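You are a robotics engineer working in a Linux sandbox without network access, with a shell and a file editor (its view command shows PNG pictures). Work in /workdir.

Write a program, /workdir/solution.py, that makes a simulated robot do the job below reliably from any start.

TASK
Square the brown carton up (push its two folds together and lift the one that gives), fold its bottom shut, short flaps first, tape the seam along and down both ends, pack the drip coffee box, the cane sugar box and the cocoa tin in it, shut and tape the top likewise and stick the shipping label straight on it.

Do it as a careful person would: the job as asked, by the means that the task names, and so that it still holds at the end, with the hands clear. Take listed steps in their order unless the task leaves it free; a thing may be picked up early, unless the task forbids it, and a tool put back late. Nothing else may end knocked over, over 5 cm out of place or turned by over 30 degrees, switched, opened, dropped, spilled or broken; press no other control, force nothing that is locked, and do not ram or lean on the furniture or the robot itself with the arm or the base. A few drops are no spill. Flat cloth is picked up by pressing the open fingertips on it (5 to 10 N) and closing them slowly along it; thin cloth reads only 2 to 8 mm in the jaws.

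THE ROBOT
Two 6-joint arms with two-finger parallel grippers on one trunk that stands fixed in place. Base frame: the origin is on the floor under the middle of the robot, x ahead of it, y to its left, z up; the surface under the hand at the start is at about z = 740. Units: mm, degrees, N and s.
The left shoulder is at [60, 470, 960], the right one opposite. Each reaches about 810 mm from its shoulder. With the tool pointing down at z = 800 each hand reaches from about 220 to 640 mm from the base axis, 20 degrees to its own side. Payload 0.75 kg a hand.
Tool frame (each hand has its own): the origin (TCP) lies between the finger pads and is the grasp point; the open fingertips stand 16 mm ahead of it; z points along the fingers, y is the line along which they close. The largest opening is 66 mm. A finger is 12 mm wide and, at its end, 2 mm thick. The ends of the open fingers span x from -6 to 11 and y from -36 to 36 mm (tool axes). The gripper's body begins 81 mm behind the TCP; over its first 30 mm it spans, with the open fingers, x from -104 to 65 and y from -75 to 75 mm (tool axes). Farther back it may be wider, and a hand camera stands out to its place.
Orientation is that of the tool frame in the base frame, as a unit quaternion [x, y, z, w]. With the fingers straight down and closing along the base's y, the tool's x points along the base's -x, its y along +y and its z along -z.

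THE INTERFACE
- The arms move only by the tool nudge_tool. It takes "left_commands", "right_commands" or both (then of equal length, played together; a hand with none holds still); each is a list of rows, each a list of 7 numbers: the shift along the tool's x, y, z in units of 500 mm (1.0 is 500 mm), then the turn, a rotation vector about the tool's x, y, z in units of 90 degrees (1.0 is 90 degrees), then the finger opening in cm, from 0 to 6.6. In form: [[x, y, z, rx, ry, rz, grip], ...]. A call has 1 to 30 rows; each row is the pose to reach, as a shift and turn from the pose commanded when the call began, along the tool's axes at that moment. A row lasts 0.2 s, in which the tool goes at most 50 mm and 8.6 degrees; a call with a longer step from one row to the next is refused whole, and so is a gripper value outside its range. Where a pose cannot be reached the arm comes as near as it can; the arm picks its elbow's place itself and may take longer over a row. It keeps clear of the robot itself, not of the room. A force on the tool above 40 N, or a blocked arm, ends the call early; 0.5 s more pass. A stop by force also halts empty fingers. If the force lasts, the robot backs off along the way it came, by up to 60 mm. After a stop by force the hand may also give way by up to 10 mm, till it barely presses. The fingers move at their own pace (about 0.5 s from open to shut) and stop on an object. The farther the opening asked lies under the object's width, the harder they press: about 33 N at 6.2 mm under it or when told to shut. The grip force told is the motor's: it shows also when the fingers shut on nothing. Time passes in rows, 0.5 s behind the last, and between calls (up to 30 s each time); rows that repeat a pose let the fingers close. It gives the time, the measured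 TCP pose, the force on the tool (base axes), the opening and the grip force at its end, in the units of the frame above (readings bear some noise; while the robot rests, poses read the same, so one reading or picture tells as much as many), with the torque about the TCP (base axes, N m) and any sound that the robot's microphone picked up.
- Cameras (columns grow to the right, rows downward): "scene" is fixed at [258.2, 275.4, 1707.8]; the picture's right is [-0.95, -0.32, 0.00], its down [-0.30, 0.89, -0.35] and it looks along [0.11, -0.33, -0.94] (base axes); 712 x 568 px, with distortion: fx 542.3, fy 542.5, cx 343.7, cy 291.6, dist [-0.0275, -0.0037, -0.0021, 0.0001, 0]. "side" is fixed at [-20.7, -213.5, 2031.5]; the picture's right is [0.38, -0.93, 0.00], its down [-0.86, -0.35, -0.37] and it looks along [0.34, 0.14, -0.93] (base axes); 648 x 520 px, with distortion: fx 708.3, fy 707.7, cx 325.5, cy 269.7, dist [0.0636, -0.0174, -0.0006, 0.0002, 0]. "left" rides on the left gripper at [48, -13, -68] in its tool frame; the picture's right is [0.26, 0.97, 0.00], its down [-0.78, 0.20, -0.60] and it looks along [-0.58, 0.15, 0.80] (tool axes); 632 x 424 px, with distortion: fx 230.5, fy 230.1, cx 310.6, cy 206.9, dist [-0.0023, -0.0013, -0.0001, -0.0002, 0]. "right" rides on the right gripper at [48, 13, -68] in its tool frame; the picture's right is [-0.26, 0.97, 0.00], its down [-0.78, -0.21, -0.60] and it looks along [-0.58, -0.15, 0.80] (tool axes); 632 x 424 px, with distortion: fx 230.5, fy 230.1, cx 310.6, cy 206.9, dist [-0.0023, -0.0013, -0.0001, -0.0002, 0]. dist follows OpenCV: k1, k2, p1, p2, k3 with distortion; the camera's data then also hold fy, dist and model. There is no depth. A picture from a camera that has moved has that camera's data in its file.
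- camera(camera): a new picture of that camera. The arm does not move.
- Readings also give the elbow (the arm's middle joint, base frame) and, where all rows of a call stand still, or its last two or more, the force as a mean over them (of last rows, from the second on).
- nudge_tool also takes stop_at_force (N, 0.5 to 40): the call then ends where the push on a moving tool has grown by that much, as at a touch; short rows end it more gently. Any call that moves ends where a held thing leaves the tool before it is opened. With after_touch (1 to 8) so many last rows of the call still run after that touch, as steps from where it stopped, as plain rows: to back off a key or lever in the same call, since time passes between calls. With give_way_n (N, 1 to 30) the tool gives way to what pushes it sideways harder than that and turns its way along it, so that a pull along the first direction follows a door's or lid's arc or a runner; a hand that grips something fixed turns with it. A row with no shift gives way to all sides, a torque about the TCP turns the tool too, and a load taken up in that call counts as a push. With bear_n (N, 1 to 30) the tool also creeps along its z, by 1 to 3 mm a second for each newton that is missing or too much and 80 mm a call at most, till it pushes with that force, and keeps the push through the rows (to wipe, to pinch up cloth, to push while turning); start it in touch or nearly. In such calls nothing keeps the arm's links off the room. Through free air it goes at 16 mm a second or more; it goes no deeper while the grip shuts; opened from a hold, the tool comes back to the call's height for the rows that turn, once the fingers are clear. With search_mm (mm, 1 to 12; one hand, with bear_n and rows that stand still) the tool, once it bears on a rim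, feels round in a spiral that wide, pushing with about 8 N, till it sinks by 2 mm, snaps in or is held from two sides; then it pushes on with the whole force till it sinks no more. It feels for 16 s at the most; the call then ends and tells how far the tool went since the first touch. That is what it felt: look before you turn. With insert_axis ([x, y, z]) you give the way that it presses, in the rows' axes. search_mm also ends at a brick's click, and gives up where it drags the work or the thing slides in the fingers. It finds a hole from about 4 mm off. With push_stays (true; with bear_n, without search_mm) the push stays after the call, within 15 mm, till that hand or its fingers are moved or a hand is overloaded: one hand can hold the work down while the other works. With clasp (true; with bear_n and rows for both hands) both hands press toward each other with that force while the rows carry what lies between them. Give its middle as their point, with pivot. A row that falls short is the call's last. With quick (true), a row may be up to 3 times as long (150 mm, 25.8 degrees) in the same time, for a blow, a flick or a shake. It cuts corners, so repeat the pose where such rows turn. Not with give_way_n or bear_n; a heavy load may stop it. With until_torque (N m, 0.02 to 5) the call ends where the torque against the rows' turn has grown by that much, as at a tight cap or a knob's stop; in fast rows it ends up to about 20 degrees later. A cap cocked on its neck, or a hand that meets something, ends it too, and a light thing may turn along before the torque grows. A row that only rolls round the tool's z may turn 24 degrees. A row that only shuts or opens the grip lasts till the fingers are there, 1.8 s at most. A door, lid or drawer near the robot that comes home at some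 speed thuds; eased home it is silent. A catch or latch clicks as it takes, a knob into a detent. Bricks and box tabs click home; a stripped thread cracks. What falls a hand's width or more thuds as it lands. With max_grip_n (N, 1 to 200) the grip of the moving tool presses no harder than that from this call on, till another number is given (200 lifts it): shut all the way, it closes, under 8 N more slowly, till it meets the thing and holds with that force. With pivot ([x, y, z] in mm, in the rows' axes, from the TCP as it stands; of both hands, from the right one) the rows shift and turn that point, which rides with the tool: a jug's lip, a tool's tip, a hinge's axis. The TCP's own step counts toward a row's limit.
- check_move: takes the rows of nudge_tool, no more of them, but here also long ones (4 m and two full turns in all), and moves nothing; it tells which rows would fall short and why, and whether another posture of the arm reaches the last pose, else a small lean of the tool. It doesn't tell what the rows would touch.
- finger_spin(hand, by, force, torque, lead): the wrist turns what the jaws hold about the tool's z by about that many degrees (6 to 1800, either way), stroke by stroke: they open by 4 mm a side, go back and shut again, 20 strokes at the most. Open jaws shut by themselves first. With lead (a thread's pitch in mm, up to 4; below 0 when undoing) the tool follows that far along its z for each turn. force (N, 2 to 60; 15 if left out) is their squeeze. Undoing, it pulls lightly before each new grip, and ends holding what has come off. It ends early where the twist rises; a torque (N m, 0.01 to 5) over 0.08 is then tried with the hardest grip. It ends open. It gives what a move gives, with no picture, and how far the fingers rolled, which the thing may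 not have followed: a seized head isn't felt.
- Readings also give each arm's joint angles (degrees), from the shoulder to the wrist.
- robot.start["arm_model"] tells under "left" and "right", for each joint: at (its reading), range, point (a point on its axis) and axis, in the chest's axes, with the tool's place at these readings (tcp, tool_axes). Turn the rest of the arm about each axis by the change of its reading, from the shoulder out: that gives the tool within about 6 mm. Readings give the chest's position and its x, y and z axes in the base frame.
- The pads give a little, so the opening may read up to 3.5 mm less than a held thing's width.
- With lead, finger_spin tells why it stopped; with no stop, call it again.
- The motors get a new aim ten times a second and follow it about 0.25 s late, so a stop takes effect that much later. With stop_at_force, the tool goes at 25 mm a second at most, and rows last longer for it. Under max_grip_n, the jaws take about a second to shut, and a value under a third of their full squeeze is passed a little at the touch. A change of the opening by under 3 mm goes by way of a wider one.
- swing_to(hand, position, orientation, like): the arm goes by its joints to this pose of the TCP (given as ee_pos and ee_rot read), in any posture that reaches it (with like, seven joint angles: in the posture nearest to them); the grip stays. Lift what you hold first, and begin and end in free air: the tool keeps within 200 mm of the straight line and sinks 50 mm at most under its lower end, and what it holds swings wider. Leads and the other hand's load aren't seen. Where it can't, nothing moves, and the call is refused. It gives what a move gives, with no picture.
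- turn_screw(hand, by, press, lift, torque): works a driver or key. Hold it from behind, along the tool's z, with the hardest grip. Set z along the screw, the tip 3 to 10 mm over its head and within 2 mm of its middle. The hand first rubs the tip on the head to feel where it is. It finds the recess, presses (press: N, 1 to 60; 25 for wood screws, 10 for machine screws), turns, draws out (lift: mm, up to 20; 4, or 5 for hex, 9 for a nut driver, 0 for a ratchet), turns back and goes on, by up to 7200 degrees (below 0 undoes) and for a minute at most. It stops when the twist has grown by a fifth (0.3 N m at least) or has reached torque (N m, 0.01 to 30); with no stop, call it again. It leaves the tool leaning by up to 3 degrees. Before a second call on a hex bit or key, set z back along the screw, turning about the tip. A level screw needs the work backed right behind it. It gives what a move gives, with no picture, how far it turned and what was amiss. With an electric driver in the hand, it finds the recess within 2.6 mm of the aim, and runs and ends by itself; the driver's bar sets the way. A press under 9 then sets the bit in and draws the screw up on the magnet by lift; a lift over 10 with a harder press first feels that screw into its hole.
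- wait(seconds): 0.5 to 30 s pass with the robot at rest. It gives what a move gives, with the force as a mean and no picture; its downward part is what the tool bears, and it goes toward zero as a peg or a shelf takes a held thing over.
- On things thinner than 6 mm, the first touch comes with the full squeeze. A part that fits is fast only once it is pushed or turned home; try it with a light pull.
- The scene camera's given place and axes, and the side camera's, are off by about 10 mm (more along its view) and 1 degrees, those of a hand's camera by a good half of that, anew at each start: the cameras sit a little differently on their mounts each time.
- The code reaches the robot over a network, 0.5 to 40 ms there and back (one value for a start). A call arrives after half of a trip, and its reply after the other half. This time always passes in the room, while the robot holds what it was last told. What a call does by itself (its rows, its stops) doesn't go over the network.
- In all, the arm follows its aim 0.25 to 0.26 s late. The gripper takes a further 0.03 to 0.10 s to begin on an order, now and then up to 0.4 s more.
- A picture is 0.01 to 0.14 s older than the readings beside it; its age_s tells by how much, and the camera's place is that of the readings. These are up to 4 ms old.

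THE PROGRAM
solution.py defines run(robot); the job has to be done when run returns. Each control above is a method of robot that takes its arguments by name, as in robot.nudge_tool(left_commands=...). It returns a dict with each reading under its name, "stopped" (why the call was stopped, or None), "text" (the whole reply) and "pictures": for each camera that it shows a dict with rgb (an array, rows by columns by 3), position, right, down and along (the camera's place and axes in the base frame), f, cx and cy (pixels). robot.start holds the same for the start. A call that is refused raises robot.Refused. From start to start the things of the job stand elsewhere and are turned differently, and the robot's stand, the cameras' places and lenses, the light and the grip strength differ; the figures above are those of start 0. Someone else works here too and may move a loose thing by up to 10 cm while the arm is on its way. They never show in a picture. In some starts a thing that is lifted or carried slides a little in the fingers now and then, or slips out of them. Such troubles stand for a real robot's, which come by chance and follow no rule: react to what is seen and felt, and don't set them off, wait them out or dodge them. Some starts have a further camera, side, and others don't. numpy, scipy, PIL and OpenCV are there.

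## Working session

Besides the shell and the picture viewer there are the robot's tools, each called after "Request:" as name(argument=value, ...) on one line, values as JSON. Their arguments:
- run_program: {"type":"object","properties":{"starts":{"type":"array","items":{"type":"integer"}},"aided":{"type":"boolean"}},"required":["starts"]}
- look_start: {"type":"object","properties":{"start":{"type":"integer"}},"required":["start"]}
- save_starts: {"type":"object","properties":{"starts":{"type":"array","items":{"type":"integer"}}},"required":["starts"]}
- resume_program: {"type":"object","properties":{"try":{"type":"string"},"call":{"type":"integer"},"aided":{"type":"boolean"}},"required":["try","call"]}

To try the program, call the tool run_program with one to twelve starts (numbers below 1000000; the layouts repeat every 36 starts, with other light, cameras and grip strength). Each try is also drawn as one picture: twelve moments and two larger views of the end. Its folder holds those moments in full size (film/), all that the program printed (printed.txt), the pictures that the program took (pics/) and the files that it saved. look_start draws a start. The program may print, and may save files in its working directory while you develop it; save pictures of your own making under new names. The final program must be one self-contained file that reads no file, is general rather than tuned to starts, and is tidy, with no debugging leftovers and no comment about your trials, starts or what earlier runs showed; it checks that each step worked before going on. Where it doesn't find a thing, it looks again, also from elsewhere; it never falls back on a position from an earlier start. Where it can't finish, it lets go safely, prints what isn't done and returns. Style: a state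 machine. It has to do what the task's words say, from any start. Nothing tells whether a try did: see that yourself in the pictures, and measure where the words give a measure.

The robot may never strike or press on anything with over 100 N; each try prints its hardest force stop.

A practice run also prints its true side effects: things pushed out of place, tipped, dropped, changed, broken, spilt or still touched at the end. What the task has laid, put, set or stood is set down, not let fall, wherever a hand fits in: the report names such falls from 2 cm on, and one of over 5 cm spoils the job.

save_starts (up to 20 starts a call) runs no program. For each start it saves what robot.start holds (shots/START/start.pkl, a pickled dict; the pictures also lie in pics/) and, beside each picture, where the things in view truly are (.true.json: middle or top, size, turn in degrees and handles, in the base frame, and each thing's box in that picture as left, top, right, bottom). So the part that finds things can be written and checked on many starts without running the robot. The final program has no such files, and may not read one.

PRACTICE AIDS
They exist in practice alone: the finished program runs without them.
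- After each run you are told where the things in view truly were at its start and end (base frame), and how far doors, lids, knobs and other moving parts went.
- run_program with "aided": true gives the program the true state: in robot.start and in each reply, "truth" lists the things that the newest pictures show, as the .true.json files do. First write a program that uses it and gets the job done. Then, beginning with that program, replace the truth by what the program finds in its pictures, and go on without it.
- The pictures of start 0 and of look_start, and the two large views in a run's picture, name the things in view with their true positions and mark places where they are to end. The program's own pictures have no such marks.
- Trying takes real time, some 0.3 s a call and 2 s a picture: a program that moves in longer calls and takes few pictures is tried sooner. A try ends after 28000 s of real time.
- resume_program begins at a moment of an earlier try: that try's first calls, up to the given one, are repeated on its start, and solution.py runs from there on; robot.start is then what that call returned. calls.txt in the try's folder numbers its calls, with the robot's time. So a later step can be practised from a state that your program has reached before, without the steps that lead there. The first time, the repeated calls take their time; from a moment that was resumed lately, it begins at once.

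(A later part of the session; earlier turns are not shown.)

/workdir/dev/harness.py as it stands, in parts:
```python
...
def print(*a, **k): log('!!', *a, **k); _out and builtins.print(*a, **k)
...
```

```bash
cd /workdir; cmp solution.py dev/final_083.py && echo same; wc -l solution.py; ls -la view/ends*.png; python -c "import ast;ast.parse(open('solution.py').read());print('parses')"; grep -nE "open\(|truth|imwrite|\.save\(|pickle|np\.load" solution.py | head
```

```text
same
2512 solution.py
-rw-r--r-- 1 agent agent 1885626 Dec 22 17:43 view/ends0.png
-rw-r--r-- 1 agent agent 1927736 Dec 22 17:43 view/ends1.png
parses
1094:def spring_open(hands, flat, arrived):
2233:        crease = spring_open(self.hands, flat, self.scene.still_there)
```

View /workdir/view/ends0.png

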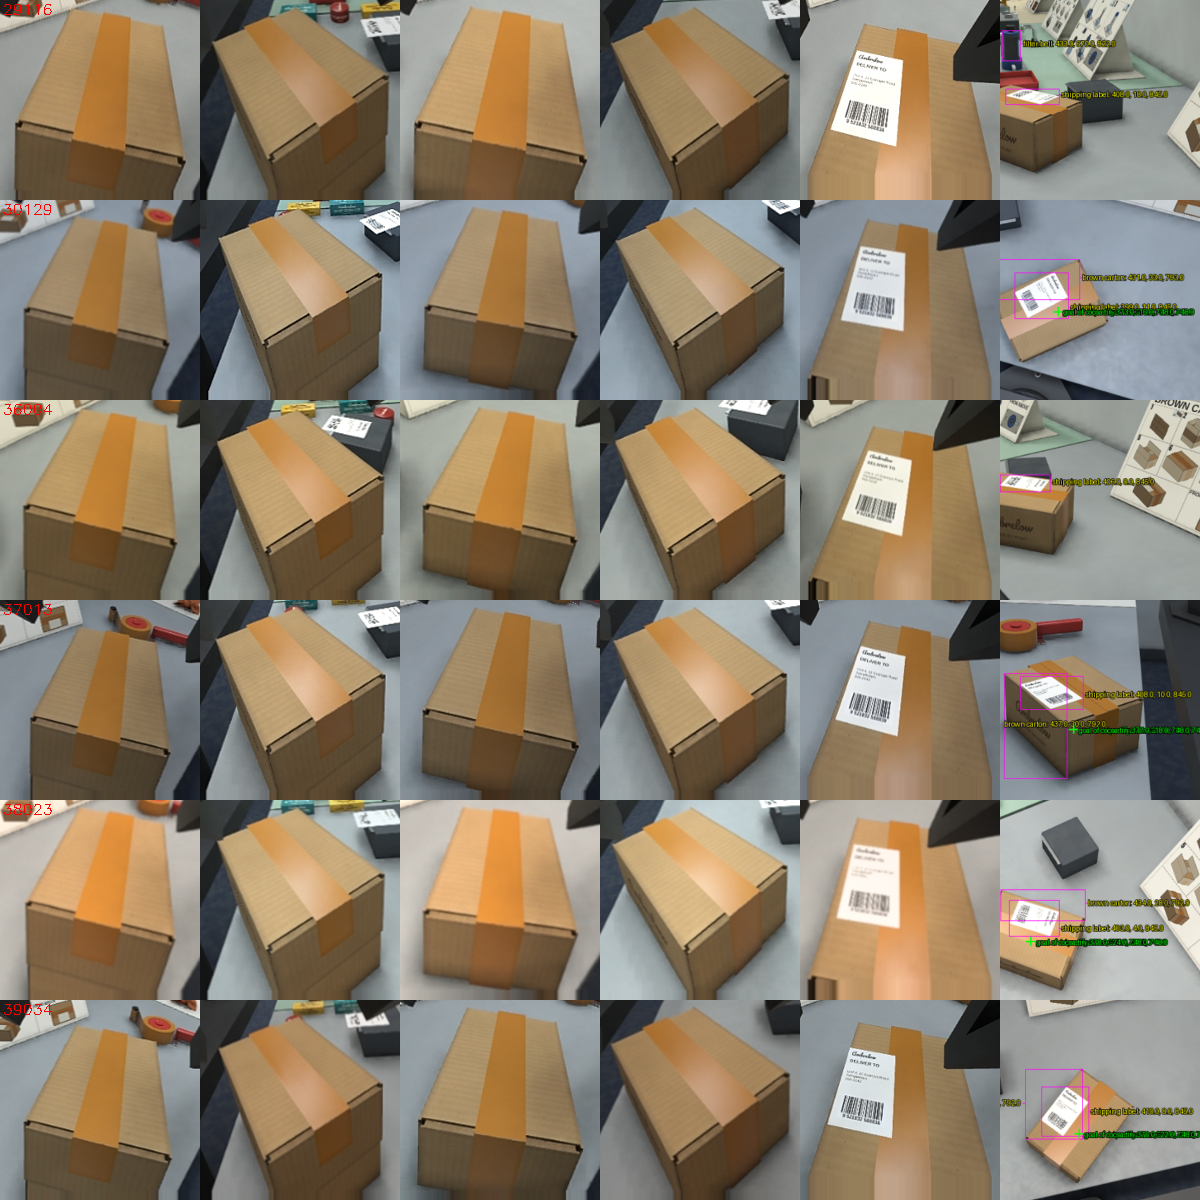

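View /workdir/view/ends1.png

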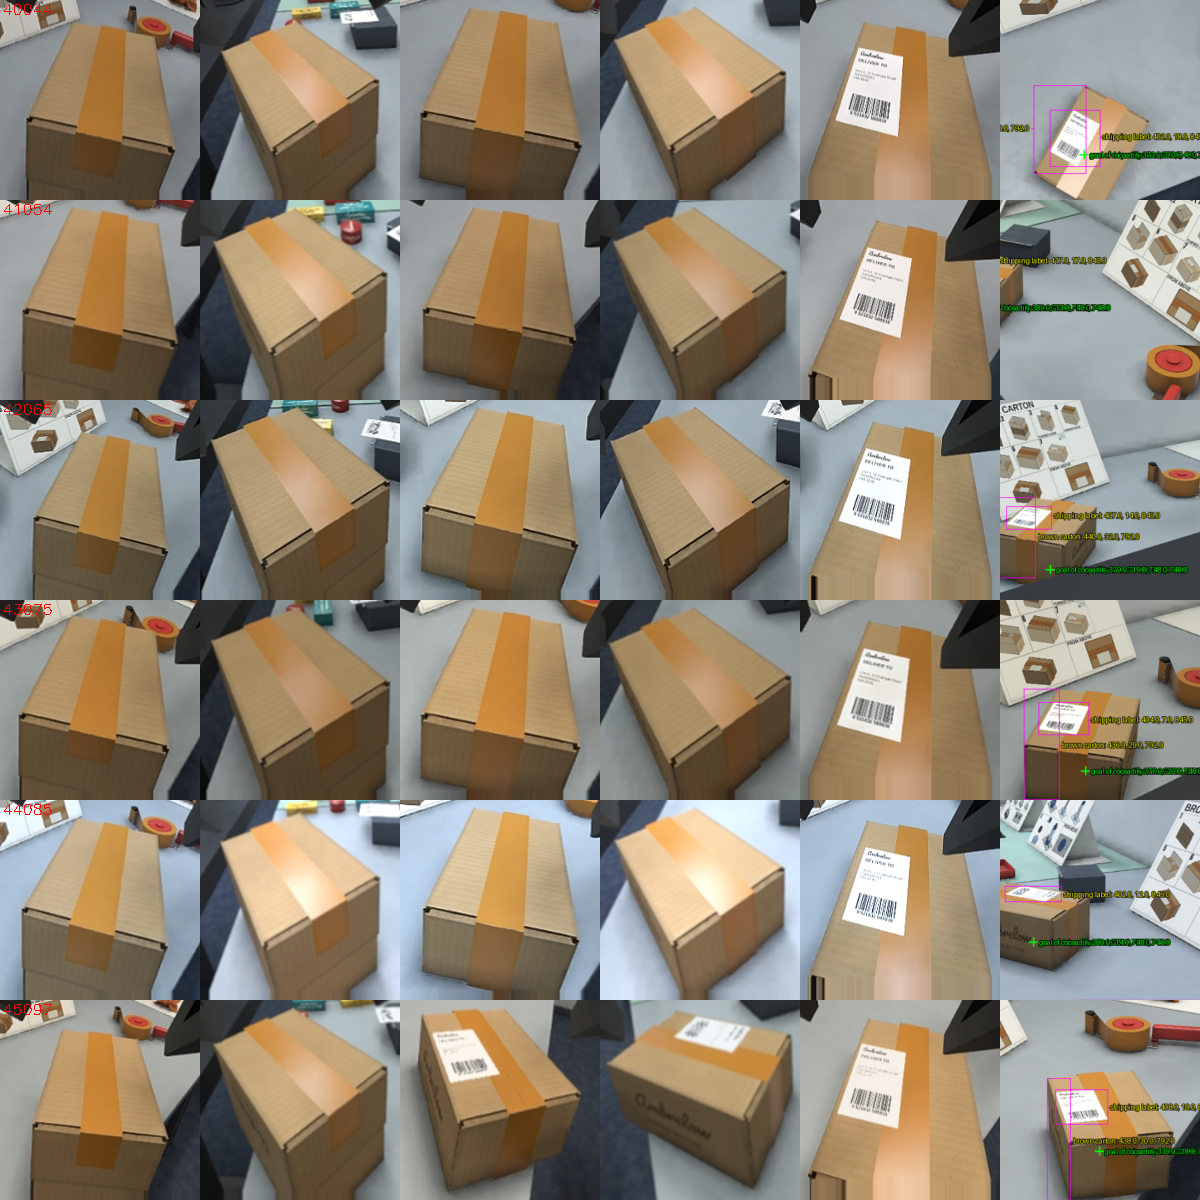

